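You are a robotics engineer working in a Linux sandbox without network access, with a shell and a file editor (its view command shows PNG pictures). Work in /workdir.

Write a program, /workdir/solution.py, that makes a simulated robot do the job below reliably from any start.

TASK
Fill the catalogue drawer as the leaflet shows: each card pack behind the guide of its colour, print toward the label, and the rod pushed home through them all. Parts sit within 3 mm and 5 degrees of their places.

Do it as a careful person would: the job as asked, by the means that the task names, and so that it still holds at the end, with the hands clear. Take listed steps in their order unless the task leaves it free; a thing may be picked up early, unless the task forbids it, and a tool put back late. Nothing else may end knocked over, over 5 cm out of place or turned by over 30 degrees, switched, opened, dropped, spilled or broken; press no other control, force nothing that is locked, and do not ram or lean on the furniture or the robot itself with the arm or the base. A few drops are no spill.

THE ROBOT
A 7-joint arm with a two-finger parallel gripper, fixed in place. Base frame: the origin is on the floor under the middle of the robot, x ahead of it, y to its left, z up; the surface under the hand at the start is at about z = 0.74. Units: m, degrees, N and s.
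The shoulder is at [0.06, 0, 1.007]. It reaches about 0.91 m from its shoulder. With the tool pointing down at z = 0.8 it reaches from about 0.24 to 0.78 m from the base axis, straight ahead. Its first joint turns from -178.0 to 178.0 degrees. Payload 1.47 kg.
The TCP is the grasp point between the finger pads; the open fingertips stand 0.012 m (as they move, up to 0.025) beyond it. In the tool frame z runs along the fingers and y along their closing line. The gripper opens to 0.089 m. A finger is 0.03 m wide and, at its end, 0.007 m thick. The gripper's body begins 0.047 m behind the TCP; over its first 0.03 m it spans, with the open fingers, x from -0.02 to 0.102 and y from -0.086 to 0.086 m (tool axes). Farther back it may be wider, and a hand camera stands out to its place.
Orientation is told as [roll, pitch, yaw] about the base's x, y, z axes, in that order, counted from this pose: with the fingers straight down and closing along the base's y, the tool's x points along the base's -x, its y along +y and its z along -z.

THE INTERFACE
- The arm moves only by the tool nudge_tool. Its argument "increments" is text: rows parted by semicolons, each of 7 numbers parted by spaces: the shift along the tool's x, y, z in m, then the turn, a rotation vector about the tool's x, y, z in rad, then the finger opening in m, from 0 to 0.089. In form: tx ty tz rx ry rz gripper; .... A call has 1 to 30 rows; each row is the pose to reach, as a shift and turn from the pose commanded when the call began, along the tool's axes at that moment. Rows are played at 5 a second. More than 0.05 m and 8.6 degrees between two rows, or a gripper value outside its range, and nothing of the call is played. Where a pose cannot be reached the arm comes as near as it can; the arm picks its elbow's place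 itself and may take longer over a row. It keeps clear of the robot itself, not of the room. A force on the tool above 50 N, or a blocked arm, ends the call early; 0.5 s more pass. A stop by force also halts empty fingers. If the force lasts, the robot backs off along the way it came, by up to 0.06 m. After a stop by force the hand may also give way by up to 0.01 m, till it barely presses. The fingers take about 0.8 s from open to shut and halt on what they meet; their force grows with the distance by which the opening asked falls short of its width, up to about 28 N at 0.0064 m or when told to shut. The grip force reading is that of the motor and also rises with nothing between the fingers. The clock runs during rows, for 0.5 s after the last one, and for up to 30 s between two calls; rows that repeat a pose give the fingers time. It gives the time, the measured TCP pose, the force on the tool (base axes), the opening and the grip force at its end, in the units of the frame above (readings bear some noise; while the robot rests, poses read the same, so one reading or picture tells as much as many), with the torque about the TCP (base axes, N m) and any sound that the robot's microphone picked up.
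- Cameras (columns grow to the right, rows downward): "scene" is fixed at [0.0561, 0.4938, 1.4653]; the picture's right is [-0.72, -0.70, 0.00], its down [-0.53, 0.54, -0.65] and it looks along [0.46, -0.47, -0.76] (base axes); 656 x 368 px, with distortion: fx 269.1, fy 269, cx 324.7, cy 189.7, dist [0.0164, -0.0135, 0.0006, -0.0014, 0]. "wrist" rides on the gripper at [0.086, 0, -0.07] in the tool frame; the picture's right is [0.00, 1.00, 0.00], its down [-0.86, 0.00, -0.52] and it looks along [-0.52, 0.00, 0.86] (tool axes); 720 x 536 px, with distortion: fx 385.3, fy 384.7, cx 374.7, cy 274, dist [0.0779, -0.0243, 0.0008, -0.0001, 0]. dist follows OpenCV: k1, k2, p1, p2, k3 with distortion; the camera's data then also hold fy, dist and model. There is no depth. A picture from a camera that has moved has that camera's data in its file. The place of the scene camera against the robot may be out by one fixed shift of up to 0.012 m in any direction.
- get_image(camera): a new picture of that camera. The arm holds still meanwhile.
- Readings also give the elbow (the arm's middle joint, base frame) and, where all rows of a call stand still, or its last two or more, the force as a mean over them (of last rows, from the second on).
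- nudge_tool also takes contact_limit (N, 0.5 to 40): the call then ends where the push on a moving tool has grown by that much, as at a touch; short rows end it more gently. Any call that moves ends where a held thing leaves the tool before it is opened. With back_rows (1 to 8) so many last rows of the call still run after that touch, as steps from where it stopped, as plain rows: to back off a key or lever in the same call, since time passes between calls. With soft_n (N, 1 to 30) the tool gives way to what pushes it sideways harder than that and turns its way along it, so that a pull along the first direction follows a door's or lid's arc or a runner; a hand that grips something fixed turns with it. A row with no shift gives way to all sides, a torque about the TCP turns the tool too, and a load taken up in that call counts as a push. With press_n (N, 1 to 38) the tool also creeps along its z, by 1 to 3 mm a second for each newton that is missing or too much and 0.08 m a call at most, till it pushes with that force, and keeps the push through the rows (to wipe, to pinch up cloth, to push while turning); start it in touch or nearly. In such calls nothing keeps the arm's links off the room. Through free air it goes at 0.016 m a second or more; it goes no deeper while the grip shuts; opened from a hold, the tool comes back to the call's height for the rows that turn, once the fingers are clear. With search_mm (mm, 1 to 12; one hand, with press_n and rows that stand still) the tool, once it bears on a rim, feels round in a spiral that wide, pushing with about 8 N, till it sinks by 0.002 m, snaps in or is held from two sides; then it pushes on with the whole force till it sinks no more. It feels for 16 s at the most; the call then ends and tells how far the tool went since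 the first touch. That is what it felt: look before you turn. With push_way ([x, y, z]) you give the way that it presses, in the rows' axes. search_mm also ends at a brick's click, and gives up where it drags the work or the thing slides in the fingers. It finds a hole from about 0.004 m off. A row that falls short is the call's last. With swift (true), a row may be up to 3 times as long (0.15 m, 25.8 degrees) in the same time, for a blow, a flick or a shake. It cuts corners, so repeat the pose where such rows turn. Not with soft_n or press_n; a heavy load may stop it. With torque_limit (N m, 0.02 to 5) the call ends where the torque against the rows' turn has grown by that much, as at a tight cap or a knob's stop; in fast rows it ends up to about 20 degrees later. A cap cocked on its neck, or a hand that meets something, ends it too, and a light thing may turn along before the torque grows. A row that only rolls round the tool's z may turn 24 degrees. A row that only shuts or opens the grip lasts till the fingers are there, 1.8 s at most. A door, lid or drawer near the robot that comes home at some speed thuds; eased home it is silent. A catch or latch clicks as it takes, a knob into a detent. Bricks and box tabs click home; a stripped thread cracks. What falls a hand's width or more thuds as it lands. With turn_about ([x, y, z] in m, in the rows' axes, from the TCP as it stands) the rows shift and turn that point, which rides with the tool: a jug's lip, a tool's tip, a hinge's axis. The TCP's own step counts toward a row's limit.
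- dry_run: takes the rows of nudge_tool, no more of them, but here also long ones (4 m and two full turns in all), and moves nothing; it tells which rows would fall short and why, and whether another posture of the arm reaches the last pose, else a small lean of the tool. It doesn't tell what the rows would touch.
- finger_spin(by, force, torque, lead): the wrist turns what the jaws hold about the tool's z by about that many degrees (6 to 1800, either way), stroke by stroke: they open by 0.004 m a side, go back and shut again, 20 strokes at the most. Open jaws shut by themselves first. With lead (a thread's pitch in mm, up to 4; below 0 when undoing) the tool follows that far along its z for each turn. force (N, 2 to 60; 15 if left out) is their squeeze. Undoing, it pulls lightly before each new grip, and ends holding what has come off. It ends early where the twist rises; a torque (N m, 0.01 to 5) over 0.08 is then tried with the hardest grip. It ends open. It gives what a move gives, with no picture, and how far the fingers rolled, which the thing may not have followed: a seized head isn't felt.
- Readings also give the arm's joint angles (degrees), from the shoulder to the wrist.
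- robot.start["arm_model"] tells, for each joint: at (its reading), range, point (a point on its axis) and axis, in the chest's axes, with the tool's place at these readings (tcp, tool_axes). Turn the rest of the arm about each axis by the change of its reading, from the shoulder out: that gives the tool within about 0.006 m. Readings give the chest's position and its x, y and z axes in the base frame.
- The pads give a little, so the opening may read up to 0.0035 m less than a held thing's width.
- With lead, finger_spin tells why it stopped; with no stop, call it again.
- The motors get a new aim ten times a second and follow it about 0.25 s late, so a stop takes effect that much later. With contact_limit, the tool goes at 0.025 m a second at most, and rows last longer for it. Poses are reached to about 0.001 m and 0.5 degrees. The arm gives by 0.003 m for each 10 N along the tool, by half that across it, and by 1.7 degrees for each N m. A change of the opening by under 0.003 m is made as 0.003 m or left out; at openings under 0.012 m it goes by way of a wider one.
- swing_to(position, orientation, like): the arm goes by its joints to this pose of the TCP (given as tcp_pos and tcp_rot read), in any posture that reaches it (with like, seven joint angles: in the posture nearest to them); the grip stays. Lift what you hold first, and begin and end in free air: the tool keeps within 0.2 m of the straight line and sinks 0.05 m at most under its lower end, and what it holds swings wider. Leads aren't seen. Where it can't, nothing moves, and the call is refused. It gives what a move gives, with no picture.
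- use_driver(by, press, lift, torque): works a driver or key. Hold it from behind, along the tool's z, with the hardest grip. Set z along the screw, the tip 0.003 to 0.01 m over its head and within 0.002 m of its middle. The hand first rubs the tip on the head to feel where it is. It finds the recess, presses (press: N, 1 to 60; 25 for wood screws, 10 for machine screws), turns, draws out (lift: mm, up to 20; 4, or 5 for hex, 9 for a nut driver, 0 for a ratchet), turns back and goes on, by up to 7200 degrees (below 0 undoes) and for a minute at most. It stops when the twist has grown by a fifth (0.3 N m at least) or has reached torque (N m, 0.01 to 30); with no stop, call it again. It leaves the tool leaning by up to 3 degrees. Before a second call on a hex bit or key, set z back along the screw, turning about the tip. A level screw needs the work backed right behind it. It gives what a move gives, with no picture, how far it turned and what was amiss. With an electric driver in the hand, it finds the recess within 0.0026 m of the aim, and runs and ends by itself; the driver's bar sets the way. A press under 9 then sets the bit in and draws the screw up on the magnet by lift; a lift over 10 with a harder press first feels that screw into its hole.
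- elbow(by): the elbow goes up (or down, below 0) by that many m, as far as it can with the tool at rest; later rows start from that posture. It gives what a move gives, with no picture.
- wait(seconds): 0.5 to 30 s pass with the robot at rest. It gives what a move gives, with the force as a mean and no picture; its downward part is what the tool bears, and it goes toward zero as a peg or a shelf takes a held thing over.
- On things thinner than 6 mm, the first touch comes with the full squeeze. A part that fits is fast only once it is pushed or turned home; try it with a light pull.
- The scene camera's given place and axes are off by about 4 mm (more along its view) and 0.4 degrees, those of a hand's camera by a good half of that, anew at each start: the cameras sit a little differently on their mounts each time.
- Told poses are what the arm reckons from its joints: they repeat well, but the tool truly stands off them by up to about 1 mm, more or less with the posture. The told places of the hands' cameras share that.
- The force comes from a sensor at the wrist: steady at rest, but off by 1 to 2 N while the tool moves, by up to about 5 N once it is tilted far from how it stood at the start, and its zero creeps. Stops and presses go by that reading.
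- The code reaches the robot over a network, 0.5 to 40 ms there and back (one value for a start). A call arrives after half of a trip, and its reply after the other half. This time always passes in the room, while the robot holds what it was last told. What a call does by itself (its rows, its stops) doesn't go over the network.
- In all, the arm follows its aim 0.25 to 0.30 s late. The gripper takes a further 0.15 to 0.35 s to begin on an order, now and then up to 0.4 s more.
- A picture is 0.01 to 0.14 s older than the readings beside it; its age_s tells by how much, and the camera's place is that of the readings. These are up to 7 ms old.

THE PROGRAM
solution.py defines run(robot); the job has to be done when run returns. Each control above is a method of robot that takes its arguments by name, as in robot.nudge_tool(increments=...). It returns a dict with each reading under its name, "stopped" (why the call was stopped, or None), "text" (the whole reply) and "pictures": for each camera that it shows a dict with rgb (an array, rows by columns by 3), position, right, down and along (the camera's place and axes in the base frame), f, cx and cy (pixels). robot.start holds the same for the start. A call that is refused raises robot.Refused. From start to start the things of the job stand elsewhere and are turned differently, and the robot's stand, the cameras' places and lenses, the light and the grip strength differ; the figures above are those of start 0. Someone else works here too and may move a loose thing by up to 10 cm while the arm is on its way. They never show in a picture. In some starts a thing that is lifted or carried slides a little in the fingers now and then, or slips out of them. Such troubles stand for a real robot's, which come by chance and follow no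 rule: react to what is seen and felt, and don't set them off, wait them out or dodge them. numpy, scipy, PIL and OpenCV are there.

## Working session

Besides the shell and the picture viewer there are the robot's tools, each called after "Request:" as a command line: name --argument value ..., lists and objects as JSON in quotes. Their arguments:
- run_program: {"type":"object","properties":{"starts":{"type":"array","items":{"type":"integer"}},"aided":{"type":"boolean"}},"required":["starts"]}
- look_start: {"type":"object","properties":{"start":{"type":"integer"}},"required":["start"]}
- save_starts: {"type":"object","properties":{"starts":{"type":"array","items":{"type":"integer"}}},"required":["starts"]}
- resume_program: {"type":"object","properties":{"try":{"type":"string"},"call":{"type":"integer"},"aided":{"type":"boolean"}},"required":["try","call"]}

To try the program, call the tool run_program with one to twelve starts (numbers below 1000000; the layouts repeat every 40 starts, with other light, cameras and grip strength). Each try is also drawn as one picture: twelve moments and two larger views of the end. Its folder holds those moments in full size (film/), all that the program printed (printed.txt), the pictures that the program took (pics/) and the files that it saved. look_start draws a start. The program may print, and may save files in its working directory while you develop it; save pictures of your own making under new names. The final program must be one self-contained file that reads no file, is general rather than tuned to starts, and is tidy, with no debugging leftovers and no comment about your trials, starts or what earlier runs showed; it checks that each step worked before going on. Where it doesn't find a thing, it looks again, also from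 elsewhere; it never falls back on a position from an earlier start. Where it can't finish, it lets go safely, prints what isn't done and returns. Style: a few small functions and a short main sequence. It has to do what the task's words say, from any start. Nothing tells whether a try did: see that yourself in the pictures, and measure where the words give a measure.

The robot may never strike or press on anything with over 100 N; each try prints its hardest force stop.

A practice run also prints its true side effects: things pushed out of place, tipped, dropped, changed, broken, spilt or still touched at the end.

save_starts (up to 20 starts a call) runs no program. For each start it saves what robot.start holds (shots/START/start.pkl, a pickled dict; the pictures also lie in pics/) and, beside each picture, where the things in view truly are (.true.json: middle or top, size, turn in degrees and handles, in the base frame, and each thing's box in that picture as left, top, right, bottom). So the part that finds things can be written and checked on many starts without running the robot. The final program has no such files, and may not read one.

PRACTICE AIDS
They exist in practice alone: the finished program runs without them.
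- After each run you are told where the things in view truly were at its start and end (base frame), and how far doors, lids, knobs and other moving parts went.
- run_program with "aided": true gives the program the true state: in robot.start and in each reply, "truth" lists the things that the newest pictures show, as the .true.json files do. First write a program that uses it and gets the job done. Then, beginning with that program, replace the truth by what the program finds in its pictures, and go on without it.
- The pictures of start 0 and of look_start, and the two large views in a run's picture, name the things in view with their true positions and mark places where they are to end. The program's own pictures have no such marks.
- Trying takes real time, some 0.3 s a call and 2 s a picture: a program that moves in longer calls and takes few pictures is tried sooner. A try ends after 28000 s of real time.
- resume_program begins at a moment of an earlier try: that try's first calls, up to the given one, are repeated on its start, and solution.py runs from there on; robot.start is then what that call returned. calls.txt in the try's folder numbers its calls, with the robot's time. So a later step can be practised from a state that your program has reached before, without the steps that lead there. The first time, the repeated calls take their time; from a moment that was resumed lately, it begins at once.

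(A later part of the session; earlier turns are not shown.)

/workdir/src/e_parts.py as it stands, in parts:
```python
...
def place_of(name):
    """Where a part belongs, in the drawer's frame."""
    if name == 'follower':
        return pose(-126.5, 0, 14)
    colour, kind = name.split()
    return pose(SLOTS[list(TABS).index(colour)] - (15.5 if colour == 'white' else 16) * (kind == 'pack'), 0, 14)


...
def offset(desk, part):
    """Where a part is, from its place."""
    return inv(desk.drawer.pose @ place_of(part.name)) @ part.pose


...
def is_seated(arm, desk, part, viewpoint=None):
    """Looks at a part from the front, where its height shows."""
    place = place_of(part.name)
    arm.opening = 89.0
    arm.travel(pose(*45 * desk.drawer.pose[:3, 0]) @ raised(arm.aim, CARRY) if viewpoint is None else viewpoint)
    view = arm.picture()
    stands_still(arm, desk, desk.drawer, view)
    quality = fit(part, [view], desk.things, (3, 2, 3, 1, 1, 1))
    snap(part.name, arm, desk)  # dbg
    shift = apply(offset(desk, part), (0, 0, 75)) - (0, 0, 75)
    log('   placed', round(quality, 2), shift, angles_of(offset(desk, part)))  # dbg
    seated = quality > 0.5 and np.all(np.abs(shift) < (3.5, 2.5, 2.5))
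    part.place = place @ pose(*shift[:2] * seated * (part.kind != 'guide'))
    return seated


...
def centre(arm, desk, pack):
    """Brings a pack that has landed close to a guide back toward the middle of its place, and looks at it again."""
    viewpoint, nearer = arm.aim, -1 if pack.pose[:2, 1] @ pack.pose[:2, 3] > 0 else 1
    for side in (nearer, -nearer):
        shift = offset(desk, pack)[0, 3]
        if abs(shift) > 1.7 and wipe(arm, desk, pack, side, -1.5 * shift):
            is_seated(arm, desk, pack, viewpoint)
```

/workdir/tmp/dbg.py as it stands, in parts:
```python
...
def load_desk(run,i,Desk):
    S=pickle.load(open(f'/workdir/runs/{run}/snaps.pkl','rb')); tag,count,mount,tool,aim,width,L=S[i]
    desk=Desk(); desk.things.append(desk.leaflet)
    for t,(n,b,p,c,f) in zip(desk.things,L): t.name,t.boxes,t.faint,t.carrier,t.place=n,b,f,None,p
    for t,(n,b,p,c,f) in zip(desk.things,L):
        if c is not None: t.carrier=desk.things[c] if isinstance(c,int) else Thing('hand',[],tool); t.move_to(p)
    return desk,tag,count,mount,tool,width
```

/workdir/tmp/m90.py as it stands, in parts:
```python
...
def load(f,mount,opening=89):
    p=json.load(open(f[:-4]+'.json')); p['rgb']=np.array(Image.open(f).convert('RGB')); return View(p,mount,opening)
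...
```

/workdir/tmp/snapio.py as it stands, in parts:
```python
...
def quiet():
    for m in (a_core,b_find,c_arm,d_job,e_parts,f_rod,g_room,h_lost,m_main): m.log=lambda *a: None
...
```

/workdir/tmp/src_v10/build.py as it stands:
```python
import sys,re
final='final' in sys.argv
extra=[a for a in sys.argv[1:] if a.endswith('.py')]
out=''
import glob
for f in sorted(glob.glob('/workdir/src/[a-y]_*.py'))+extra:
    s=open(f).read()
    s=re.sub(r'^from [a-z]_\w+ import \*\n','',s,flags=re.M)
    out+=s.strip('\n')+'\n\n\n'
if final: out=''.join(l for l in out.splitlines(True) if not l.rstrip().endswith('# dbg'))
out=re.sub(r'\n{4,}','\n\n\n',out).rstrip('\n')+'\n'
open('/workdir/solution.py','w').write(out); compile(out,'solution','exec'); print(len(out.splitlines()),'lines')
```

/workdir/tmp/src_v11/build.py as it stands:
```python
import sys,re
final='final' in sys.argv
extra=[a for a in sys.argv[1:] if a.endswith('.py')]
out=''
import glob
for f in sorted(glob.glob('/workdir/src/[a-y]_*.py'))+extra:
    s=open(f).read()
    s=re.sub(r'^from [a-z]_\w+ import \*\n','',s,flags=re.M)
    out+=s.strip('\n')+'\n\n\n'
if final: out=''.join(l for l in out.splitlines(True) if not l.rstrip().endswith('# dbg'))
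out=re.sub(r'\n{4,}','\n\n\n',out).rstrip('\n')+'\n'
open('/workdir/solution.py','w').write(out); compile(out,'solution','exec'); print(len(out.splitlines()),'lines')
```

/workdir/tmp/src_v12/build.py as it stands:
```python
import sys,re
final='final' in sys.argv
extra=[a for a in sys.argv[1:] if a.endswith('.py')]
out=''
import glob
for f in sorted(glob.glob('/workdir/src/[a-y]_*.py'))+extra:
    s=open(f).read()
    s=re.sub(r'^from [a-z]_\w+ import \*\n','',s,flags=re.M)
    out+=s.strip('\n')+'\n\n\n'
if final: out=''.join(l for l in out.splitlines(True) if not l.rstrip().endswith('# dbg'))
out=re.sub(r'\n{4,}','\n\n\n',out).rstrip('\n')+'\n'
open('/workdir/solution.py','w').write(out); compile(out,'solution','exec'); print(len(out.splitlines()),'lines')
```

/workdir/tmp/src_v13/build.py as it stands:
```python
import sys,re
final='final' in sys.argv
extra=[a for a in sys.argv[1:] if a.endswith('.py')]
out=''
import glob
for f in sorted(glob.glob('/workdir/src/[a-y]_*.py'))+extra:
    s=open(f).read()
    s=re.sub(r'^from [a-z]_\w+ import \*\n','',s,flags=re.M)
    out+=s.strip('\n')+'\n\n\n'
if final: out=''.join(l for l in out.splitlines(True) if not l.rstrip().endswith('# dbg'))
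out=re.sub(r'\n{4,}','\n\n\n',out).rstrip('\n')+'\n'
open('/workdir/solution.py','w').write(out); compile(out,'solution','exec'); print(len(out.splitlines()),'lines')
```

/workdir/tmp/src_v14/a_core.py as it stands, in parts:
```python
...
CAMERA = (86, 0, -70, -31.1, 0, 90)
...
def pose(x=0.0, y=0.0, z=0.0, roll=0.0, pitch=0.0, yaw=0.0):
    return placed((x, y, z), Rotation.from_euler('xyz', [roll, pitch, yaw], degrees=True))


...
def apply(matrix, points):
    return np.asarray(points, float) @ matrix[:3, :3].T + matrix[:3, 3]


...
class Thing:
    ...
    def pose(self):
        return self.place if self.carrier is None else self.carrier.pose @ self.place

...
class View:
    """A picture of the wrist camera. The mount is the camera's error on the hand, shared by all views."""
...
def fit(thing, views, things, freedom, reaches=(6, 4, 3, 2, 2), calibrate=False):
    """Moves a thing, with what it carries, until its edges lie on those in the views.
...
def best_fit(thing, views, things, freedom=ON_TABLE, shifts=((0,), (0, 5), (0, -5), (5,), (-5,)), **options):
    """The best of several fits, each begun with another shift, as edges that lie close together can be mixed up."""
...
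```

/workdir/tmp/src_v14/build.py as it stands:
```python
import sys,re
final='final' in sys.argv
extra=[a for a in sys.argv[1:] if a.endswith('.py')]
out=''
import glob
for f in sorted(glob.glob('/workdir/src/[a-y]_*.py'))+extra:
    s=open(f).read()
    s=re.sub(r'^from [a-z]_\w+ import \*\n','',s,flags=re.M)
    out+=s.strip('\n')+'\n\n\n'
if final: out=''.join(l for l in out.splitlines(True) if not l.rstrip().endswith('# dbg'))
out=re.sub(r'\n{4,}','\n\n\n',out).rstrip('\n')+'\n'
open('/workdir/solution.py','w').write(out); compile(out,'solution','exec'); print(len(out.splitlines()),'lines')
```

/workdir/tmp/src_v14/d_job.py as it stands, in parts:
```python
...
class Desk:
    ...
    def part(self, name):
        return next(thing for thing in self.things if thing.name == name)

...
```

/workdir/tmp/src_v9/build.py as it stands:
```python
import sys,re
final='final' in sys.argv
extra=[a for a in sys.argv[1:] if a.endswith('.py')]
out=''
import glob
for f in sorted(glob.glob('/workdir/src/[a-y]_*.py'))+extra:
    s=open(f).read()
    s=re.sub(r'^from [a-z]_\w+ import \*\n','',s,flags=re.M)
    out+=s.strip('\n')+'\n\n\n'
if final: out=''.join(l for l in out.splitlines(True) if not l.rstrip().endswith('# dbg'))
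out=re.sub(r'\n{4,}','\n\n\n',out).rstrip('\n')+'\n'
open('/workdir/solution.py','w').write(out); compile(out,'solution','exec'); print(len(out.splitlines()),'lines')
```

```bash
cd /workdir; python - <<'E'
p='/workdir/src/e_parts.py'; s=open(p).read()
s=s.replace("""    quality = fit(part, [view], desk.things, (3, 2, 3, 1, 1, 1))
""","""    shifts = {'guide': [(0,)], 'follower': [(0,), (2.5,)], 'pack': [(0,), (-2.5,), (2.5,)]}[part.kind]
    quality = best_fit(part, [view], desk.things, (3, 2, 3, 1, 1, 1), shifts)
""")
s=s.replace("np.all(np.abs(shift) < (3.5, 2.5, 2.5))","np.all(np.abs(shift) < (4, 2.5, 2.5))")
s=s.replace("for side in (nearer, -nearer):","for side in (nearer, -nearer, nearer):")
open(p,'w').write(s)
E
cd tmp; cat > seat2.py <<'E'
from snapio import *
from multiprocessing import Pool
quiet()
D=pickle.load(open('seat_set.pkl','rb'))
run='094_start1441'; S=pickle.load(open(f'/workdir/runs/{run}/snaps.pkl','rb'))
import json
from PIL import Image
F=sorted(glob.glob(f'/workdir/runs/{run}/pics/*_wrist.json')); J=[json.load(open(f)) for f in F]; n0=len(D)
for i,s in enumerate(S):
    if 'pack' not in s[0]: continue
    desk,tag,count,mount,tool,width=load_desk(run,i,Desk)
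    k=[k for k,j in enumerate(J) if np.linalg.norm(np.array(j['position'])*1000-(tool@pose(*CAMERA))[:3,3])<6][0]
    p=dict(J[k]); p['rgb']=np.array(Image.open(F[k][:-5]+'.png').convert('RGB'))
    if tag not in [d[1] for d in D[n0:]]: D.append((run,tag,dict(white=-2.5,purple=3.3,orange=-2.6,blue=-2.6,yellow=2.5,green=-3.4,red=-3.3)[tag.split()[0]],0,desk,p,mount,width))
def one(i):
    run,n,x,y,desk,pic,mount,width=D[i]
    v=View(pic,mount.copy(),width); part=desk.part(n); part.place=place_of(n)
    q=best_fit(part,[v],desk.things,(3,2,3,1,1,1),{'follower': [(0,), (2.5,)], 'pack': [(0,), (-2.5,), (2.5,)]}[part.kind])
    return [x,q,*(apply(offset(desk,part),(0,0,75))-(0,0,75))]
if __name__=='__main__':
    R=np.array(Pool(2).map(one,range(len(D)))); e=R[:,2]-R[:,0]
    print('std',e.std().round(2),np.sort(abs(e))[-5:],'low q',(R[:,1]<=.5).sum(),'over 1.7',(abs(R[:n0,2])>1.7).sum())
    for i in range(len(D)):
        if i>=n0 or abs(e[i])>1.5 or R[i,1]<0.55: print(D[i][0],D[i][1],R[i])
E
timeout 120 python seat2.py; sed -i "s/for colour, s in zip(TABS, .*/for colour, s in (('purple', 1), ('orange', -1), ('blue', -1), ('green', -1), ('red', -1)):/" w3.py; cd ../src; python build.py ../tmp/res.py ../tmp/w3.py
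```

```text
std 0.43 [1.22 1.26 1.35 1.41 1.43] low q 2 over 1.7 25
055_start255 red pack [-1.    0.48 -0.24 -0.27  0.42]
055_start268 follower [2.05 0.49 1.61 0.26 0.17]
075_start348 follower [-0.43  0.51  0.37 -0.32 -0.36]
094_start1441 white pack [-2.5   0.92 -2.57  0.9  -0.25]
094_start1441 purple pack [ 3.3   0.96  2.45  0.92 -0.74]
094_start1441 orange pack [-2.6   0.98 -2.36  0.78 -0.37]
094_start1441 blue pack [-2.6   0.96 -1.97  0.9  -0.22]
094_start1441 yellow pack [ 2.5   1.    2.44  0.89 -0.8 ]
094_start1441 green pack [-3.4   0.95 -3.33  0.85 -0.36]
094_start1441 red pack [-3.3   0.94 -2.95  0.9  -0.43]
1911 lines
```

Request:
resume_program --try "088_start1441" --call 436 --aided true

```text
start 1441: the program ran to its end; ended at 1081 s after 191 calls; force stops 0; side effects: none; picture: runs/095_start1441/film.png
truly, at the start (base frame, m): catalogue drawer middle [0.652, -0.034, 0.787], turned -88.0 degrees; guide card middle [0.546, -0.384, 0.793], turned -98.0 degrees; card pack middle [0.67, 0.307, 0.783], turned -92.0 degrees; guide card middle [0.531, -0.491, 0.793], turned -98.0 degrees; card pack middle [0.441, 0.343, 0.783], turned -92.0 degrees; guide card middle [0.561, -0.277, 0.793], turned -98.0 degrees; card pack middle [0.435, 0.176, 0.783], turned -92.0 degrees; guide card middle [0.541, -0.419, 0.793], turned -98.0 degrees; card pack middle [0.667, 0.251, 0.783], turned -92.0 degrees; guide card middle [0.556, -0.312, 0.793], turned -98.0 degrees; card pack middle [0.437, 0.232, 0.783], turned -92.0 degrees; guide card middle [0.536, -0.455, 0.793], turned -98.0 degrees; card pack middle [0.672, 0.363, 0.783], turned -92.0 degrees; guide card middle [0.551, -0.348, 0.793], turned -98.0 degrees; card pack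 middle [0.439, 0.288, 0.783], turned -92.0 degrees; follower block middle [0.665, 0.195, 0.785], turned -92.0 degrees
truly, at the end (base frame, m): catalogue drawer middle [0.652, -0.034, 0.787], turned -86.0 degrees; guide card middle [0.66, -0.135, 0.801], turned -86.0 degrees; card pack middle [0.657, -0.119, 0.791], turned -87.0 degrees; guide card middle [0.657, -0.103, 0.801], turned -86.0 degrees; card pack middle [0.656, -0.086, 0.791], turned -85.0 degrees; guide card middle [0.655, -0.071, 0.801], turned -86.0 degrees; card pack middle [0.654, -0.056, 0.791], turned -86.0 degrees; guide card middle [0.653, -0.04, 0.801], turned -86.0 degrees; card pack middle [0.652, -0.022, 0.791], turned -85.0 degrees; guide card middle [0.65, -0.007, 0.801], turned -86.0 degrees; card pack middle [0.649, 0.009, 0.791], turned -84.0 degrees; guide card middle [0.648, 0.025, 0.801], turned -86.0 degrees; card pack middle [0.646, 0.04, 0.791], turned -85.0 degrees; guide card middle [0.646, 0.056, 0.801], turned -86.0 degrees; card pack middle [0.644, 0.072, 0.791], turned -86.0 degrees; follower block middle [0.643, 0.093, 0.793], turned -86.0 degrees
resumed red pack [0.  0.2 0.1]
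purple [True, True] -0.1 spoiled 2.6 centred 0.5
orange [True, True] 0.8 spoiled -3.6 centred -0.8
blue [True, True] 0.8 spoiled -2.1 centred -1.5
green [True, True] 0.1 spoiled -2.7 centred -1.6
red [True, True] 0.1 spoiled -2.8 centred -0.1
   truth x [-0.1  0.4  0.4 -0.4 -1.3  0.8 -1.2 -0.2] yaw [ 0.  0.  1.  2.  2.  0.  1. -1.] tilt [0. 0. 0. 0. 0. 0. 0. 0.] drawer [0.652, -0.034] -86.0
   truth x [-88.  -87.4 -87.4 -88.2 -89.1 -87.  -89.  -88. ] yaw [ 0.  0.  1.  2.  1.  0.  1. -1.] tilt [0. 0. 0. 0. 0. 0. 0. 0.] drawer [0.652, -0.034] -86.0
```

```bash
cd /workdir; grep -E "placed|rod in|rod on|pushed|AGAIN" runs/095_start1441/log.txt | cut -c1-100; cd src; python build.py final; cd ..; awk 'length>120' solution.py; grep -nE "dbg|log\(|snap\(|truth|pickle|open\(" solution.py; diff tmp/final_v2.py solution.py
```

```text
   placed 1.0 [ 2.6  0.8 -0.9] [-0.3 -0.1 -0.1]
   placed 0.98 [ 1.9  0.8 -0.4] [-0.2 -0.2 -1. ]
   placed 0.59 [0.5 0.8 0.9] [-0.  -0.2  0.4]
   placed 0.61 [-3.6  0.  -1.3] [-0.1 -0.2 -0.2]
   placed 0.95 [-0.8  0.2  0.1] [ 0.1 -0.   1.8]
   placed 0.99 [-2.1  0.8 -0. ] [-0.  -0.1  0.7]
   placed 0.99 [-1.5  0.7  0.1] [0.1 0.  1.3]
   placed 0.98 [-2.7  0.9 -0.9] [-0.4 -0.2 -0.1]
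   placed 0.97 [-1.6  0.7 -0.1] [ 0.1 -0.3  1. ]
   placed 0.94 [-2.8  1.  -0.5] [-0.2 -0.1  0.4]
   placed 0.99 [-2.1  0.9 -0.3] [0.1 0.  0.9]
   placed 0.85 [-0.1  1.1  1.1] [-0.3  0.2 -0.5]
   rod in 149.7828124819604 [-0.6, 0.0, -3.8] [-0.2, -0.15, -0.04]
   rod on [-1.0, 0.2, -3.7] [-0.16, -0.22, -0.03]
   pushed 272.9 [-2.0, 0.1, -0.8]
1799 lines
409:    ratios = np.log(colours)[:, None] - np.log(list(palette.values()))
1248:    pixels, own = view.pixels(RAYS), np.log(np.add(IN_THE_OPEN[part.name], 5))
1249:    shade, free = np.log(view.sample(pixels) / cast + 5), view.sample(pixels, view.free) > 0
943c943
< def is_seated(arm, desk, part):
---
> def is_seated(arm, desk, part, viewpoint=None):
947c947
<     arm.travel(pose(*45 * desk.drawer.pose[:3, 0]) @ raised(arm.aim, CARRY))
---
>     arm.travel(pose(*45 * desk.drawer.pose[:3, 0]) @ raised(arm.aim, CARRY) if viewpoint is None else viewpoint)
950,953c950,954
<     quality = fit(part, [view], desk.things, (3, 2, 3, 1, 1, 1))
<     shift = offset(desk, part)
<     seated = quality > 0.5 and apart(place, part.place) < 2.8
<     part.place = place @ pose(*shift[:2, 3] * seated * (part.kind != 'guide'))
---
>     shifts = {'guide': [(0,)], 'follower': [(0,), (2.5,)], 'pack': [(0,), (-2.5,), (2.5,)]}[part.kind]
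>     quality = best_fit(part, [view], desk.things, (3, 2, 3, 1, 1, 1), shifts)
>     shift = apply(offset(desk, part), (0, 0, 75)) - (0, 0, 75)
>     seated = quality > 0.5 and np.all(np.abs(shift) < (4, 2.5, 2.5))
>     part.place = place @ pose(*shift[:2] * seated * (part.kind != 'guide'))
973a975,1005
> def wipe(arm, desk, pack, side, shift):
>     """Shifts one end of a seated pack along the drawer: the shut fingers bear on it, lift it a little and take it.
> 
>     Returns False if the hand has no way to that end."""
>     end, along = pack.pose @ pose(yaw=90 + 90 * side) @ pose(0, -77.5, 63), pose(*shift * pack.pose[:3, 0])
>     tool = min((end @ fingertips(0, -4, 0, heading, 0) for heading in (90, -90)),
>                key=lambda tool: abs(heading_of(tool) - azimuth(tool)))
>     around = [thing for thing in desk.things if thing.carrier is not desk.drawer]
>     if not arm.reaches(tool, raised(tool, 150)) or not clear(tool, 0, around):
>         return False
>     arm.opening = 0
>     arm.travel(raised(tool, 125), 150)
>     if arm.move(tool, step=4, contact_limit=4):
>         arm.move(pose(*8 * end[:3, 1]) @ tool, step=0.8, contact_limit=1.5)
>         lifted = pose(z=2) @ arm.aim
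>         arm.move(lifted, along @ lifted, step=0.6, press_n=2, push_way=(end[:3, 1] @ tool[:3, :3]).tolist())
>         arm.aim = arm.pose
>         arm.move(along @ tool, step=1.5)
>     arm.move(raised(arm.aim, 125), step=10)
>     return True
> 
> 
> def centre(arm, desk, pack):
>     """Brings a pack that has landed close to a guide back toward the middle of its place, and looks at it again."""
>     viewpoint, nearer = arm.aim, -1 if pack.pose[:2, 1] @ pack.pose[:2, 3] > 0 else 1
>     for side in (nearer, -nearer, nearer):
>         shift = offset(desk, pack)[0, 3]
>         if abs(shift) > 1.7 and wipe(arm, desk, pack, side, -1.5 * shift):
>             is_seated(arm, desk, pack, viewpoint)
> 
> 
1710a1743,1744
>             if part.kind == 'pack':
>                 centre(arm, desk, part)
1711a1746,1747
>         if part.misses > 9:
>             raise Failed(f'the {part.name} does not go into its place')
```

```bash
cd /workdir; cp solution.py tmp/final_v3.py; cp -r src tmp/src_v15; rm tmp/seat_set.pkl; md5sum solution.py
```

```text
5edb5c32c6db3312ed4af1ef0f29df5e  solution.py
```

Request:
run_program --starts '[2603,2646,2689,2731,2775,2822,2863,2905,2949,2991,3034,3077]'

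```text
start 2603: the program ran to its end; ended at 870 s after 505 calls; force stops 0; side effects: none; picture: runs/096_start2603/film.png
truly, at the start (base frame, m): catalogue drawer middle [0.63, -0.039, 0.787], turned -75.0 degrees; guide card middle [0.561, -0.371, 0.793], turned -118.0 degrees; card pack middle [0.678, 0.31, 0.783], turned -108.0 degrees; guide card middle [0.511, -0.467, 0.793], turned -118.0 degrees; card pack middle [0.421, 0.357, 0.783], turned -90.0 degrees; guide card middle [0.612, -0.276, 0.793], turned -118.0 degrees; card pack middle [0.421, 0.189, 0.783], turned -90.0 degrees; guide card middle [0.544, -0.403, 0.793], turned -118.0 degrees; card pack middle [0.66, 0.257, 0.783], turned -108.0 degrees; guide card middle [0.595, -0.308, 0.793], turned -118.0 degrees; card pack middle [0.421, 0.245, 0.783], turned -90.0 degrees; guide card middle [0.528, -0.435, 0.793], turned -118.0 degrees; card pack middle [0.695, 0.364, 0.783], turned -108.0 degrees; guide card middle [0.578, -0.339, 0.793], turned -118.0 degrees; card pack middle [0.421, 0.301, 0.783], turned -90.0 degrees; follower block middle [0.643, 0.204, 0.785], turned -108.0 degrees
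truly, at the end (base frame, m): catalogue drawer middle [0.631, -0.038, 0.787], turned -69.0 degrees; guide card middle [0.667, -0.133, 0.801], turned -69.0 degrees; card pack middle [0.662, -0.119, 0.791], turned -69.0 degrees; guide card middle [0.656, -0.103, 0.801], turned -69.0 degrees; card pack middle [0.648, -0.087, 0.791], turned -69.0 degrees; guide card middle [0.644, -0.074, 0.801], turned -69.0 degrees; card pack middle [0.638, -0.058, 0.791], turned -70.0 degrees; guide card middle [0.633, -0.043, 0.801], turned -69.0 degrees; card pack middle [0.628, -0.029, 0.791], turned -69.0 degrees; guide card middle [0.622, -0.013, 0.801], turned -69.0 degrees; card pack middle [0.615, 0.002, 0.791], turned -70.0 degrees; guide card middle [0.61, 0.017, 0.801], turned -69.0 degrees; card pack middle [0.604, 0.032, 0.791], turned -69.0 degrees; guide card middle [0.599, 0.047, 0.801], turned -69.0 degrees; card pack middle [0.594, 0.06, 0.791], turned -70.0 degrees; follower block middle [0.586, 0.08, 0.793], turned -69.0 degrees
The drawer is filled and the rod is home.

start 2646: the program ran to its end; ended at 751 s after 458 calls; force stops 0; side effects: none; picture: runs/096_start2646/film.png
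truly, at the start (base frame, m): catalogue drawer middle [0.45, 0.027, 0.787], turned -95.0 degrees; guide card middle [0.424, -0.317, 0.793], turned -72.0 degrees; card pack middle [0.577, 0.379, 0.783], turned -112.0 degrees; guide card middle [0.457, -0.42, 0.793], turned -72.0 degrees; card pack middle [0.282, 0.448, 0.783], turned -85.0 degrees; guide card middle [0.391, -0.214, 0.793], turned -72.0 degrees; card pack middle [0.297, 0.28, 0.783], turned -85.0 degrees; guide card middle [0.435, -0.352, 0.793], turned -72.0 degrees; card pack middle [0.555, 0.327, 0.783], turned -112.0 degrees; guide card middle [0.402, -0.249, 0.793], turned -72.0 degrees; card pack middle [0.292, 0.336, 0.783], turned -85.0 degrees; guide card middle [0.446, -0.386, 0.793], turned -72.0 degrees; card pack middle [0.598, 0.43, 0.783], turned -112.0 degrees; guide card middle [0.413, -0.283, 0.793], turned -72.0 degrees; card pack middle [0.287, 0.392, 0.783], turned -85.0 degrees; follower block middle [0.534, 0.275, 0.785], turned -112.0 degrees
truly, at the end (base frame, m): catalogue drawer middle [0.448, 0.028, 0.787], turned -74.0 degrees; guide card middle [0.475, -0.07, 0.801], turned -74.0 degrees; card pack middle [0.472, -0.054, 0.791], turned -74.0 degrees; guide card middle [0.466, -0.039, 0.801], turned -74.0 degrees; card pack middle [0.462, -0.024, 0.791], turned -75.0 degrees; guide card middle [0.458, -0.008, 0.801], turned -74.0 degrees; card pack middle [0.455, 0.007, 0.791], turned -74.0 degrees; guide card middle [0.45, 0.023, 0.801], turned -74.0 degrees; card pack middle [0.446, 0.038, 0.791], turned -74.0 degrees; guide card middle [0.44, 0.054, 0.801], turned -74.0 degrees; card pack middle [0.436, 0.068, 0.791], turned -74.0 degrees; guide card middle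 [0.433, 0.084, 0.801], turned -75.0 degrees; card pack middle [0.427, 0.1, 0.791], turned -74.0 degrees; guide card middle [0.423, 0.115, 0.801], turned -74.0 degrees; card pack middle [0.42, 0.13, 0.791], turned -75.0 degrees; follower block middle [0.413, 0.149, 0.793], turned -75.0 degrees
The drawer is filled and the rod is home.

start 2689: the program ran to its end; ended at 836 s after 496 calls; force stops 0; side effects: none; picture: runs/096_start2689/film.png
truly, at the start (base frame, m): catalogue drawer middle [0.601, 0.037, 0.787], turned -114.0 degrees; guide card middle [0.408, -0.344, 0.793], turned -107.0 degrees; card pack middle [0.584, 0.369, 0.783], turned -77.0 degrees; guide card middle [0.377, -0.448, 0.793], turned -107.0 degrees; card pack middle [0.379, 0.416, 0.783], turned -81.0 degrees; guide card middle [0.439, -0.241, 0.793], turned -107.0 degrees; card pack middle [0.405, 0.251, 0.783], turned -81.0 degrees; guide card middle [0.398, -0.379, 0.793], turned -107.0 degrees; card pack middle [0.597, 0.315, 0.783], turned -77.0 degrees; guide card middle [0.429, -0.275, 0.793], turned -107.0 degrees; card pack middle [0.396, 0.306, 0.783], turned -81.0 degrees; guide card middle [0.388, -0.413, 0.793], turned -107.0 degrees; card pack middle [0.572, 0.424, 0.783], turned -77.0 degrees; guide card middle [0.419, -0.31, 0.793], turned -107.0 degrees; card pack middle [0.388, 0.361, 0.783], turned -81.0 degrees; follower block middle [0.609, 0.26, 0.785], turned -77.0 degrees
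truly, at the end (base frame, m): catalogue drawer middle [0.581, -0.053, 0.787], turned -102.0 degrees; guide card middle [0.56, -0.153, 0.801], turned -102.0 degrees; card pack middle [0.563, -0.137, 0.791], turned -102.0 degrees; guide card middle [0.567, -0.121, 0.801], turned -102.0 degrees; card pack middle [0.569, -0.106, 0.791], turned -102.0 degrees; guide card middle [0.574, -0.09, 0.801], turned -102.0 degrees; card pack middle [0.576, -0.075, 0.791], turned -103.0 degrees; guide card middle [0.58, -0.059, 0.801], turned -102.0 degrees; card pack middle [0.585, -0.043, 0.791], turned -102.0 degrees; guide card middle [0.587, -0.027, 0.801], turned -102.0 degrees; card pack middle [0.59, -0.012, 0.791], turned -102.0 degrees; guide card middle [0.594, 0.003, 0.801], turned -103.0 degrees; card pack middle [0.598, 0.019, 0.791], turned -102.0 degrees; guide card middle [0.601, 0.034, 0.801], turned -102.0 degrees; card pack middle [0.604, 0.049, 0.791], turned -102.0 degrees; follower block middle [0.607, 0.07, 0.793], turned -102.0 degrees
The drawer is filled and the rod is home.

start 2731: the program ran to its end; ended at 814 s after 469 calls; force stops 0; side effects: none; picture: runs/096_start2731/film.png
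truly, at the start (base frame, m): catalogue drawer middle [0.566, -0.162, 0.787], turned -88.0 degrees; guide card middle [0.535, -0.518, 0.793], turned -71.0 degrees; card pack middle [0.623, 0.201, 0.783], turned -78.0 degrees; guide card middle [0.571, -0.62, 0.793], turned -71.0 degrees; card pack middle [0.381, 0.256, 0.783], turned -87.0 degrees; guide card middle [0.5, -0.416, 0.793], turned -71.0 degrees; card pack middle [0.391, 0.088, 0.783], turned -87.0 degrees; guide card middle [0.547, -0.552, 0.793], turned -71.0 degrees; card pack middle [0.635, 0.146, 0.783], turned -78.0 degrees; guide card middle [0.512, -0.45, 0.793], turned -71.0 degrees; card pack middle [0.387, 0.144, 0.783], turned -87.0 degrees; guide card middle [0.559, -0.586, 0.793], turned -71.0 degrees; card pack middle [0.612, 0.256, 0.783], turned -78.0 degrees; guide card middle [0.523, -0.484, 0.793], turned -71.0 degrees; card pack middle [0.384, 0.2, 0.783], turned -87.0 degrees; follower block middle [0.646, 0.091, 0.785], turned -78.0 degrees
truly, at the end (base frame, m): catalogue drawer middle [0.567, -0.162, 0.787], turned -77.0 degrees; guide card middle [0.591, -0.261, 0.801], turned -77.0 degrees; card pack middle [0.588, -0.246, 0.791], turned -77.0 degrees; guide card middle [0.583, -0.23, 0.801], turned -77.0 degrees; card pack middle [0.579, -0.215, 0.791], turned -77.0 degrees; guide card middle [0.576, -0.198, 0.801], turned -77.0 degrees; card pack middle [0.573, -0.183, 0.791], turned -77.0 degrees; guide card middle [0.569, -0.168, 0.801], turned -77.0 degrees; card pack middle [0.566, -0.152, 0.791], turned -77.0 degrees; guide card middle [0.562, -0.137, 0.801], turned -77.0 degrees; card pack middle [0.556, -0.12, 0.791], turned -77.0 degrees; guide card middle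 [0.553, -0.105, 0.801], turned -77.0 degrees; card pack middle [0.55, -0.09, 0.791], turned -77.0 degrees; guide card middle [0.547, -0.074, 0.801], turned -77.0 degrees; card pack middle [0.543, -0.059, 0.791], turned -77.0 degrees; follower block middle [0.538, -0.038, 0.793], turned -77.0 degrees
The drawer is filled and the rod is home.

start 2775: the program ran to its end; ended at 967 s after 547 calls; force stops 0; side effects: none; picture: runs/096_start2775/film.png
truly, at the start (base frame, m): catalogue drawer middle [0.551, 0.015, 0.787], turned -113.0 degrees; guide card middle [0.414, -0.375, 0.793], turned -63.0 degrees; card pack middle [0.654, 0.382, 0.783], turned -115.0 degrees; guide card middle [0.463, -0.471, 0.793], turned -63.0 degrees; card pack middle [0.326, 0.403, 0.783], turned -89.0 degrees; guide card middle [0.365, -0.279, 0.793], turned -63.0 degrees; card pack middle [0.328, 0.235, 0.783], turned -89.0 degrees; guide card middle [0.43, -0.407, 0.793], turned -63.0 degrees; card pack middle [0.63, 0.331, 0.783], turned -115.0 degrees; guide card middle [0.381, -0.311, 0.793], turned -63.0 degrees; card pack middle [0.327, 0.291, 0.783], turned -89.0 degrees; guide card middle [0.447, -0.439, 0.793], turned -63.0 degrees; card pack middle [0.677, 0.432, 0.783], turned -115.0 degrees; guide card middle [0.398, -0.343, 0.793], turned -63.0 degrees; card pack middle [0.326, 0.347, 0.783], turned -89.0 degrees; follower block middle [0.607, 0.28, 0.785], turned -115.0 degrees
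truly, at the end (base frame, m): catalogue drawer middle [0.551, 0.015, 0.787], turned -89.0 degrees; guide card middle [0.553, -0.087, 0.801], turned -89.0 degrees; card pack middle [0.552, -0.072, 0.791], turned -89.0 degrees; guide card middle [0.552, -0.055, 0.801], turned -89.0 degrees; card pack middle [0.553, -0.04, 0.791], turned -89.0 degrees; guide card middle [0.552, -0.023, 0.801], turned -89.0 degrees; card pack middle [0.552, -0.007, 0.791], turned -89.0 degrees; guide card middle [0.551, 0.009, 0.801], turned -89.0 degrees; card pack middle [0.552, 0.024, 0.791], turned -89.0 degrees; guide card middle [0.551, 0.042, 0.801], turned -89.0 degrees; card pack middle [0.549, 0.057, 0.791], turned -89.0 degrees; guide card middle [0.55, 0.073, 0.801], turned -89.0 degrees; card pack middle [0.548, 0.089, 0.791], turned -89.0 degrees; guide card middle [0.549, 0.105, 0.801], turned -89.0 degrees; card pack middle [0.548, 0.122, 0.791], turned -89.0 degrees; follower block middle [0.548, 0.141, 0.793], turned -89.0 degrees
The drawer is filled and the rod is home.

start 2822: the program ran to its end; ended at 784 s after 479 calls; force stops 0; side effects: none; picture: runs/096_start2822/film.png
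truly, at the start (base frame, m): catalogue drawer middle [0.6, -0.052, 0.787], turned -110.0 degrees; guide card middle [0.4, -0.387, 0.793], turned -88.0 degrees; card pack middle [0.661, 0.279, 0.783], turned -86.0 degrees; guide card middle [0.403, -0.495, 0.793], turned -88.0 degrees; card pack middle [0.38, 0.309, 0.783], turned -93.0 degrees; guide card middle [0.396, -0.28, 0.793], turned -88.0 degrees; card pack middle [0.37, 0.141, 0.783], turned -93.0 degrees; guide card middle [0.401, -0.423, 0.793], turned -88.0 degrees; card pack middle [0.664, 0.223, 0.783], turned -86.0 degrees; guide card middle [0.397, -0.315, 0.793], turned -88.0 degrees; card pack middle [0.373, 0.197, 0.783], turned -93.0 degrees; guide card middle [0.402, -0.459, 0.793], turned -88.0 degrees; card pack middle [0.657, 0.335, 0.783], turned -86.0 degrees; guide card middle [0.398, -0.351, 0.793], turned -88.0 degrees; card pack middle [0.376, 0.253, 0.783], turned -93.0 degrees; follower block middle [0.668, 0.168, 0.785], turned -86.0 degrees
truly, at the end (base frame, m): catalogue drawer middle [0.601, -0.052, 0.787], turned -102.0 degrees; guide card middle [0.58, -0.152, 0.801], turned -102.0 degrees; card pack middle [0.584, -0.135, 0.791], turned -102.0 degrees; guide card middle [0.587, -0.12, 0.801], turned -102.0 degrees; card pack middle [0.589, -0.105, 0.791], turned -102.0 degrees; guide card middle [0.593, -0.089, 0.801], turned -102.0 degrees; card pack middle [0.597, -0.073, 0.791], turned -102.0 degrees; guide card middle [0.6, -0.058, 0.801], turned -102.0 degrees; card pack middle [0.604, -0.042, 0.791], turned -102.0 degrees; guide card middle [0.607, -0.026, 0.801], turned -102.0 degrees; card pack middle [0.608, -0.012, 0.791], turned -103.0 degrees; guide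 card middle [0.613, 0.005, 0.801], turned -102.0 degrees; card pack middle [0.616, 0.02, 0.791], turned -101.0 degrees; guide card middle [0.62, 0.036, 0.801], turned -102.0 degrees; card pack middle [0.623, 0.051, 0.791], turned -101.0 degrees; follower block middle [0.628, 0.072, 0.793], turned -102.0 degrees
The drawer is filled and the rod is home.

start 2863: the program ran to its end; ended at 736 s after 453 calls; force stops 0; side effects: none; picture: runs/096_start2863/film.png
truly, at the start (base frame, m): catalogue drawer middle [0.553, -0.014, 0.787], turned -112.0 degrees; guide card middle [0.421, -0.351, 0.793], turned -87.0 degrees; card pack middle [0.614, 0.327, 0.783], turned -75.0 degrees; guide card middle [0.427, -0.459, 0.793], turned -87.0 degrees; card pack middle [0.342, 0.362, 0.783], turned -94.0 degrees; guide card middle [0.416, -0.243, 0.793], turned -87.0 degrees; card pack middle [0.331, 0.194, 0.783], turned -94.0 degrees; guide card middle [0.423, -0.387, 0.793], turned -87.0 degrees; card pack middle [0.629, 0.273, 0.783], turned -75.0 degrees; guide card middle [0.418, -0.279, 0.793], turned -87.0 degrees; card pack middle [0.335, 0.25, 0.783], turned -94.0 degrees; guide card middle [0.425, -0.423, 0.793], turned -87.0 degrees; card pack middle [0.599, 0.381, 0.783], turned -75.0 degrees; guide card middle [0.42, -0.315, 0.793], turned -87.0 degrees; card pack middle [0.338, 0.306, 0.783], turned -94.0 degrees; follower block middle [0.643, 0.219, 0.785], turned -75.0 degrees
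truly, at the end (base frame, m): catalogue drawer middle [0.554, -0.014, 0.787], turned -92.0 degrees; guide card middle [0.551, -0.115, 0.801], turned -91.0 degrees; card pack middle [0.552, -0.099, 0.791], turned -92.0 degrees; guide card middle [0.552, -0.083, 0.801], turned -92.0 degrees; card pack middle [0.552, -0.067, 0.791], turned -92.0 degrees; guide card middle [0.553, -0.051, 0.801], turned -92.0 degrees; card pack middle [0.553, -0.034, 0.791], turned -92.0 degrees; guide card middle [0.554, -0.02, 0.801], turned -92.0 degrees; card pack middle [0.555, -0.003, 0.791], turned -92.0 degrees; guide card middle [0.555, 0.013, 0.801], turned -92.0 degrees; card pack middle [0.554, 0.029, 0.791], turned -92.0 degrees; guide card middle [0.556, 0.045, 0.801], turned -92.0 degrees; card pack middle [0.556, 0.061, 0.791], turned -92.0 degrees; guide card middle [0.557, 0.076, 0.801], turned -92.0 degrees; card pack middle [0.558, 0.092, 0.791], turned -92.0 degrees; follower block middle [0.556, 0.112, 0.793], turned -92.0 degrees
The drawer is filled and the rod is home.

start 2905: the program ran to its end; ended at 872 s after 512 calls; force stops 0; side effects: none; picture: runs/096_start2905/film.png
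truly, at the start (base frame, m): catalogue drawer middle [0.535, -0.122, 0.787], turned -94.0 degrees; guide card middle [0.424, -0.486, 0.793], turned -99.0 degrees; card pack middle [0.564, 0.226, 0.783], turned -72.0 degrees; guide card middle [0.406, -0.593, 0.793], turned -99.0 degrees; card pack middle [0.329, 0.279, 0.783], turned -80.0 degrees; guide card middle [0.442, -0.379, 0.793], turned -99.0 degrees; card pack middle [0.357, 0.114, 0.783], turned -80.0 degrees; guide card middle [0.418, -0.522, 0.793], turned -99.0 degrees; card pack middle [0.582, 0.173, 0.783], turned -72.0 degrees; guide card middle [0.436, -0.415, 0.793], turned -99.0 degrees; card pack middle [0.348, 0.169, 0.783], turned -80.0 degrees; guide card middle [0.412, -0.557, 0.793], turned -99.0 degrees; card pack middle [0.546, 0.279, 0.783], turned -72.0 degrees; guide card middle [0.43, -0.451, 0.793], turned -99.0 degrees; card pack middle [0.339, 0.224, 0.783], turned -80.0 degrees; follower block middle [0.599, 0.12, 0.785], turned -72.0 degrees
truly, at the end (base frame, m): catalogue drawer middle [0.536, -0.121, 0.787], turned -86.0 degrees; guide card middle [0.543, -0.223, 0.801], turned -86.0 degrees; card pack middle [0.542, -0.205, 0.791], turned -86.0 degrees; guide card middle [0.54, -0.191, 0.801], turned -86.0 degrees; card pack middle [0.538, -0.173, 0.791], turned -86.0 degrees; guide card middle [0.538, -0.159, 0.801], turned -86.0 degrees; card pack middle [0.532, -0.079, 0.791], turned -86.0 degrees; guide card middle [0.537, -0.127, 0.801], turned -86.0 degrees; card pack middle [0.535, -0.109, 0.791], turned -86.0 degrees; guide card middle [0.534, -0.095, 0.801], turned -86.0 degrees; card pack middle [0.537, -0.141, 0.791], turned -85.0 degrees; guide card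 middle [0.532, -0.063, 0.801], turned -86.0 degrees; card pack middle [0.532, -0.046, 0.791], turned -85.0 degrees; guide card middle [0.529, -0.031, 0.801], turned -86.0 degrees; card pack middle [0.529, -0.015, 0.791], turned -86.0 degrees; follower block middle [0.528, 0.005, 0.793], turned -86.0 degrees
The drawer is filled and the rod is home.

start 2949: the program ran to its end; ended at 1092 s after 584 calls; force stops 0; side effects: none; picture: runs/096_start2949/film.png
truly, at the start (base frame, m): catalogue drawer middle [0.478, 0.0, 0.787], turned 91.0 degrees; guide card middle [0.464, -0.34, 0.793], turned -92.0 degrees; card pack middle [0.565, 0.335, 0.783], turned -101.0 degrees; guide card middle [0.461, -0.448, 0.793], turned -92.0 degrees; card pack middle [0.346, 0.42, 0.783], turned -89.0 degrees; guide card middle [0.467, -0.232, 0.793], turned -92.0 degrees; card pack middle [0.348, 0.252, 0.783], turned -89.0 degrees; guide card middle [0.463, -0.376, 0.793], turned -92.0 degrees; card pack middle [0.554, 0.28, 0.783], turned -101.0 degrees; guide card middle [0.466, -0.268, 0.793], turned -92.0 degrees; card pack middle [0.347, 0.308, 0.783], turned -89.0 degrees; guide card middle [0.462, -0.412, 0.793], turned -92.0 degrees; card pack middle [0.576, 0.39, 0.783], turned -101.0 degrees; guide card middle [0.465, -0.304, 0.793], turned -92.0 degrees; card pack middle [0.346, 0.364, 0.783], turned -89.0 degrees; follower block middle [0.543, 0.225, 0.785], turned -101.0 degrees
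truly, at the end (base frame, m): catalogue drawer middle [0.488, 0.001, 0.787], turned 93.0 degrees; guide card middle [0.482, 0.102, 0.801], turned 93.0 degrees; card pack middle [0.484, 0.085, 0.791], turned 92.0 degrees; guide card middle [0.484, 0.071, 0.801], turned 93.0 degrees; card pack middle [0.486, 0.054, 0.791], turned 93.0 degrees; guide card middle [0.487, 0.038, 0.801], turned 93.0 degrees; card pack middle [0.487, 0.021, 0.791], turned 92.0 degrees; guide card middle [0.487, 0.006, 0.801], turned 93.0 degrees; card pack middle [0.488, -0.009, 0.791], turned 93.0 degrees; guide card middle [0.489, -0.026, 0.801], turned 93.0 degrees; card pack middle [0.492, -0.042, 0.791], turned 93.0 degrees; guide card middle [0.491, -0.058, 0.801], turned 93.0 degrees; card pack middle [0.493, -0.073, 0.791], turned 94.0 degrees; guide card middle [0.493, -0.09, 0.801], turned 93.0 degrees; card pack middle [0.495, -0.105, 0.791], turned 94.0 degrees; follower block middle [0.495, -0.126, 0.793], turned 93.0 degrees
The drawer is filled and the rod is home.

start 2991: the program ran to its end; ended at 829 s after 493 calls; force stops 0; side effects: none; picture: runs/096_start2991/film.png
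truly, at the start (base frame, m): catalogue drawer middle [0.541, -0.002, 0.787], turned -98.0 degrees; guide card middle [0.385, -0.35, 0.793], turned -75.0 degrees; card pack middle [0.552, 0.337, 0.783], turned -86.0 degrees; guide card middle [0.412, -0.455, 0.793], turned -75.0 degrees; card pack middle [0.358, 0.444, 0.783], turned -92.0 degrees; guide card middle [0.357, -0.246, 0.793], turned -75.0 degrees; card pack middle [0.354, 0.276, 0.783], turned -92.0 degrees; guide card middle [0.394, -0.385, 0.793], turned -75.0 degrees; card pack middle [0.556, 0.281, 0.783], turned -86.0 degrees; guide card middle [0.366, -0.281, 0.793], turned -75.0 degrees; card pack middle [0.355, 0.332, 0.783], turned -92.0 degrees; guide card middle [0.403, -0.42, 0.793], turned -75.0 degrees; card pack middle [0.549, 0.393, 0.783], turned -86.0 degrees; guide card middle [0.375, -0.315, 0.793], turned -75.0 degrees; card pack middle [0.357, 0.388, 0.783], turned -92.0 degrees; follower block middle [0.559, 0.225, 0.785], turned -86.0 degrees
truly, at the end (base frame, m): catalogue drawer middle [0.542, -0.002, 0.787], turned -92.0 degrees; guide card middle [0.538, -0.103, 0.801], turned -92.0 degrees; card pack middle [0.54, -0.087, 0.791], turned -92.0 degrees; guide card middle [0.54, -0.071, 0.801], turned -92.0 degrees; card pack middle [0.539, -0.055, 0.791], turned -92.0 degrees; guide card middle [0.541, -0.039, 0.801], turned -92.0 degrees; card pack middle [0.541, -0.025, 0.791], turned -92.0 degrees; guide card middle [0.542, -0.007, 0.801], turned -92.0 degrees; card pack middle [0.543, 0.009, 0.791], turned -92.0 degrees; guide card middle [0.544, 0.025, 0.801], turned -92.0 degrees; card pack middle [0.543, 0.04, 0.791], turned -92.0 degrees; guide card middle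 [0.545, 0.057, 0.801], turned -92.0 degrees; card pack middle [0.545, 0.071, 0.791], turned -92.0 degrees; guide card middle [0.546, 0.088, 0.801], turned -92.0 degrees; card pack middle [0.547, 0.104, 0.791], turned -92.0 degrees; follower block middle [0.547, 0.125, 0.793], turned -92.0 degrees
The drawer is filled and the rod is home.

start 3034: the program ran to its end; ended at 723 s after 446 calls; force stops 0; side effects: none; picture: runs/096_start3034/film.png
truly, at the start (base frame, m): catalogue drawer middle [0.516, -0.091, 0.787], turned -95.0 degrees; guide card middle [0.347, -0.439, 0.793], turned -91.0 degrees; card pack middle [0.59, 0.284, 0.783], turned -113.0 degrees; guide card middle [0.346, -0.547, 0.793], turned -91.0 degrees; card pack middle [0.354, 0.323, 0.783], turned -97.0 degrees; guide card middle [0.349, -0.331, 0.793], turned -91.0 degrees; card pack middle [0.334, 0.156, 0.783], turned -97.0 degrees; guide card middle [0.347, -0.475, 0.793], turned -91.0 degrees; card pack middle [0.569, 0.232, 0.783], turned -113.0 degrees; guide card middle [0.348, -0.367, 0.793], turned -91.0 degrees; card pack middle [0.341, 0.212, 0.783], turned -97.0 degrees; guide card middle [0.346, -0.511, 0.793], turned -91.0 degrees; card pack middle [0.612, 0.335, 0.783], turned -113.0 degrees; guide card middle [0.348, -0.403, 0.793], turned -91.0 degrees; card pack middle [0.347, 0.267, 0.783], turned -97.0 degrees; follower block middle [0.547, 0.18, 0.785], turned -113.0 degrees
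truly, at the end (base frame, m): catalogue drawer middle [0.516, -0.091, 0.787], turned -95.0 degrees; guide card middle [0.506, -0.192, 0.801], turned -95.0 degrees; card pack middle [0.508, -0.178, 0.791], turned -95.0 degrees; guide card middle [0.51, -0.16, 0.801], turned -95.0 degrees; card pack middle [0.51, -0.145, 0.791], turned -95.0 degrees; guide card middle [0.513, -0.129, 0.801], turned -96.0 degrees; card pack middle [0.514, -0.113, 0.791], turned -96.0 degrees; guide card middle [0.516, -0.097, 0.801], turned -96.0 degrees; card pack middle [0.518, -0.081, 0.791], turned -96.0 degrees; guide card middle [0.519, -0.065, 0.801], turned -95.0 degrees; card pack middle [0.519, -0.05, 0.791], turned -96.0 degrees; guide card middle [0.522, -0.033, 0.801], turned -95.0 degrees; card pack middle [0.524, -0.016, 0.791], turned -96.0 degrees; guide card middle [0.524, -0.002, 0.801], turned -95.0 degrees; card pack middle [0.526, 0.014, 0.791], turned -95.0 degrees; follower block middle [0.527, 0.036, 0.793], turned -95.0 degrees
The drawer is filled and the rod is home.

start 3077: the program ran to its end; ended at 806 s after 493 calls; force stops 0; side effects: none; picture: runs/096_start3077/film.png
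truly, at the start (base frame, m): catalogue drawer middle [0.523, 0.305, 0.787], turned -38.0 degrees; guide card middle [0.697, 0.023, 0.793], turned -31.0 degrees; card pack middle [0.333, 0.665, 0.783], turned -61.0 degrees; guide card middle [0.79, -0.032, 0.793], turned -31.0 degrees; card pack middle [0.096, 0.541, 0.783], turned -46.0 degrees; guide card middle [0.603, 0.077, 0.793], turned -31.0 degrees; card pack middle [0.214, 0.42, 0.783], turned -46.0 degrees; guide card middle [0.728, 0.004, 0.793], turned -31.0 degrees; card pack middle [0.36, 0.616, 0.783], turned -61.0 degrees; guide card middle [0.634, 0.059, 0.793], turned -31.0 degrees; card pack middle [0.174, 0.46, 0.783], turned -46.0 degrees; guide card middle [0.759, -0.014, 0.793], turned -31.0 degrees; card pack middle [0.306, 0.714, 0.783], turned -61.0 degrees; guide card middle [0.666, 0.041, 0.793], turned -31.0 degrees; card pack middle [0.135, 0.501, 0.783], turned -46.0 degrees; follower block middle [0.388, 0.567, 0.785], turned -61.0 degrees
truly, at the end (base frame, m): catalogue drawer middle [0.523, 0.305, 0.787], turned -38.0 degrees; guide card middle [0.603, 0.242, 0.801], turned -38.0 degrees; card pack middle [0.592, 0.252, 0.791], turned -38.0 degrees; guide card middle [0.578, 0.262, 0.801], turned -38.0 degrees; card pack middle [0.564, 0.272, 0.791], turned -38.0 degrees; guide card middle [0.553, 0.282, 0.801], turned -38.0 degrees; card pack middle [0.54, 0.291, 0.791], turned -38.0 degrees; guide card middle [0.528, 0.302, 0.801], turned -38.0 degrees; card pack middle [0.515, 0.312, 0.791], turned -38.0 degrees; guide card middle [0.503, 0.322, 0.801], turned -38.0 degrees; card pack middle [0.488, 0.331, 0.791], turned -38.0 degrees; guide card middle [0.477, 0.341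, 0.801], turned -38.0 degrees; card pack middle [0.464, 0.35, 0.791], turned -37.0 degrees; guide card middle [0.452, 0.361, 0.801], turned -38.0 degrees; card pack middle [0.44, 0.37, 0.791], turned -38.0 degrees; follower block middle [0.424, 0.384, 0.793], turned -38.0 degrees
The drawer is filled and the rod is home.
```

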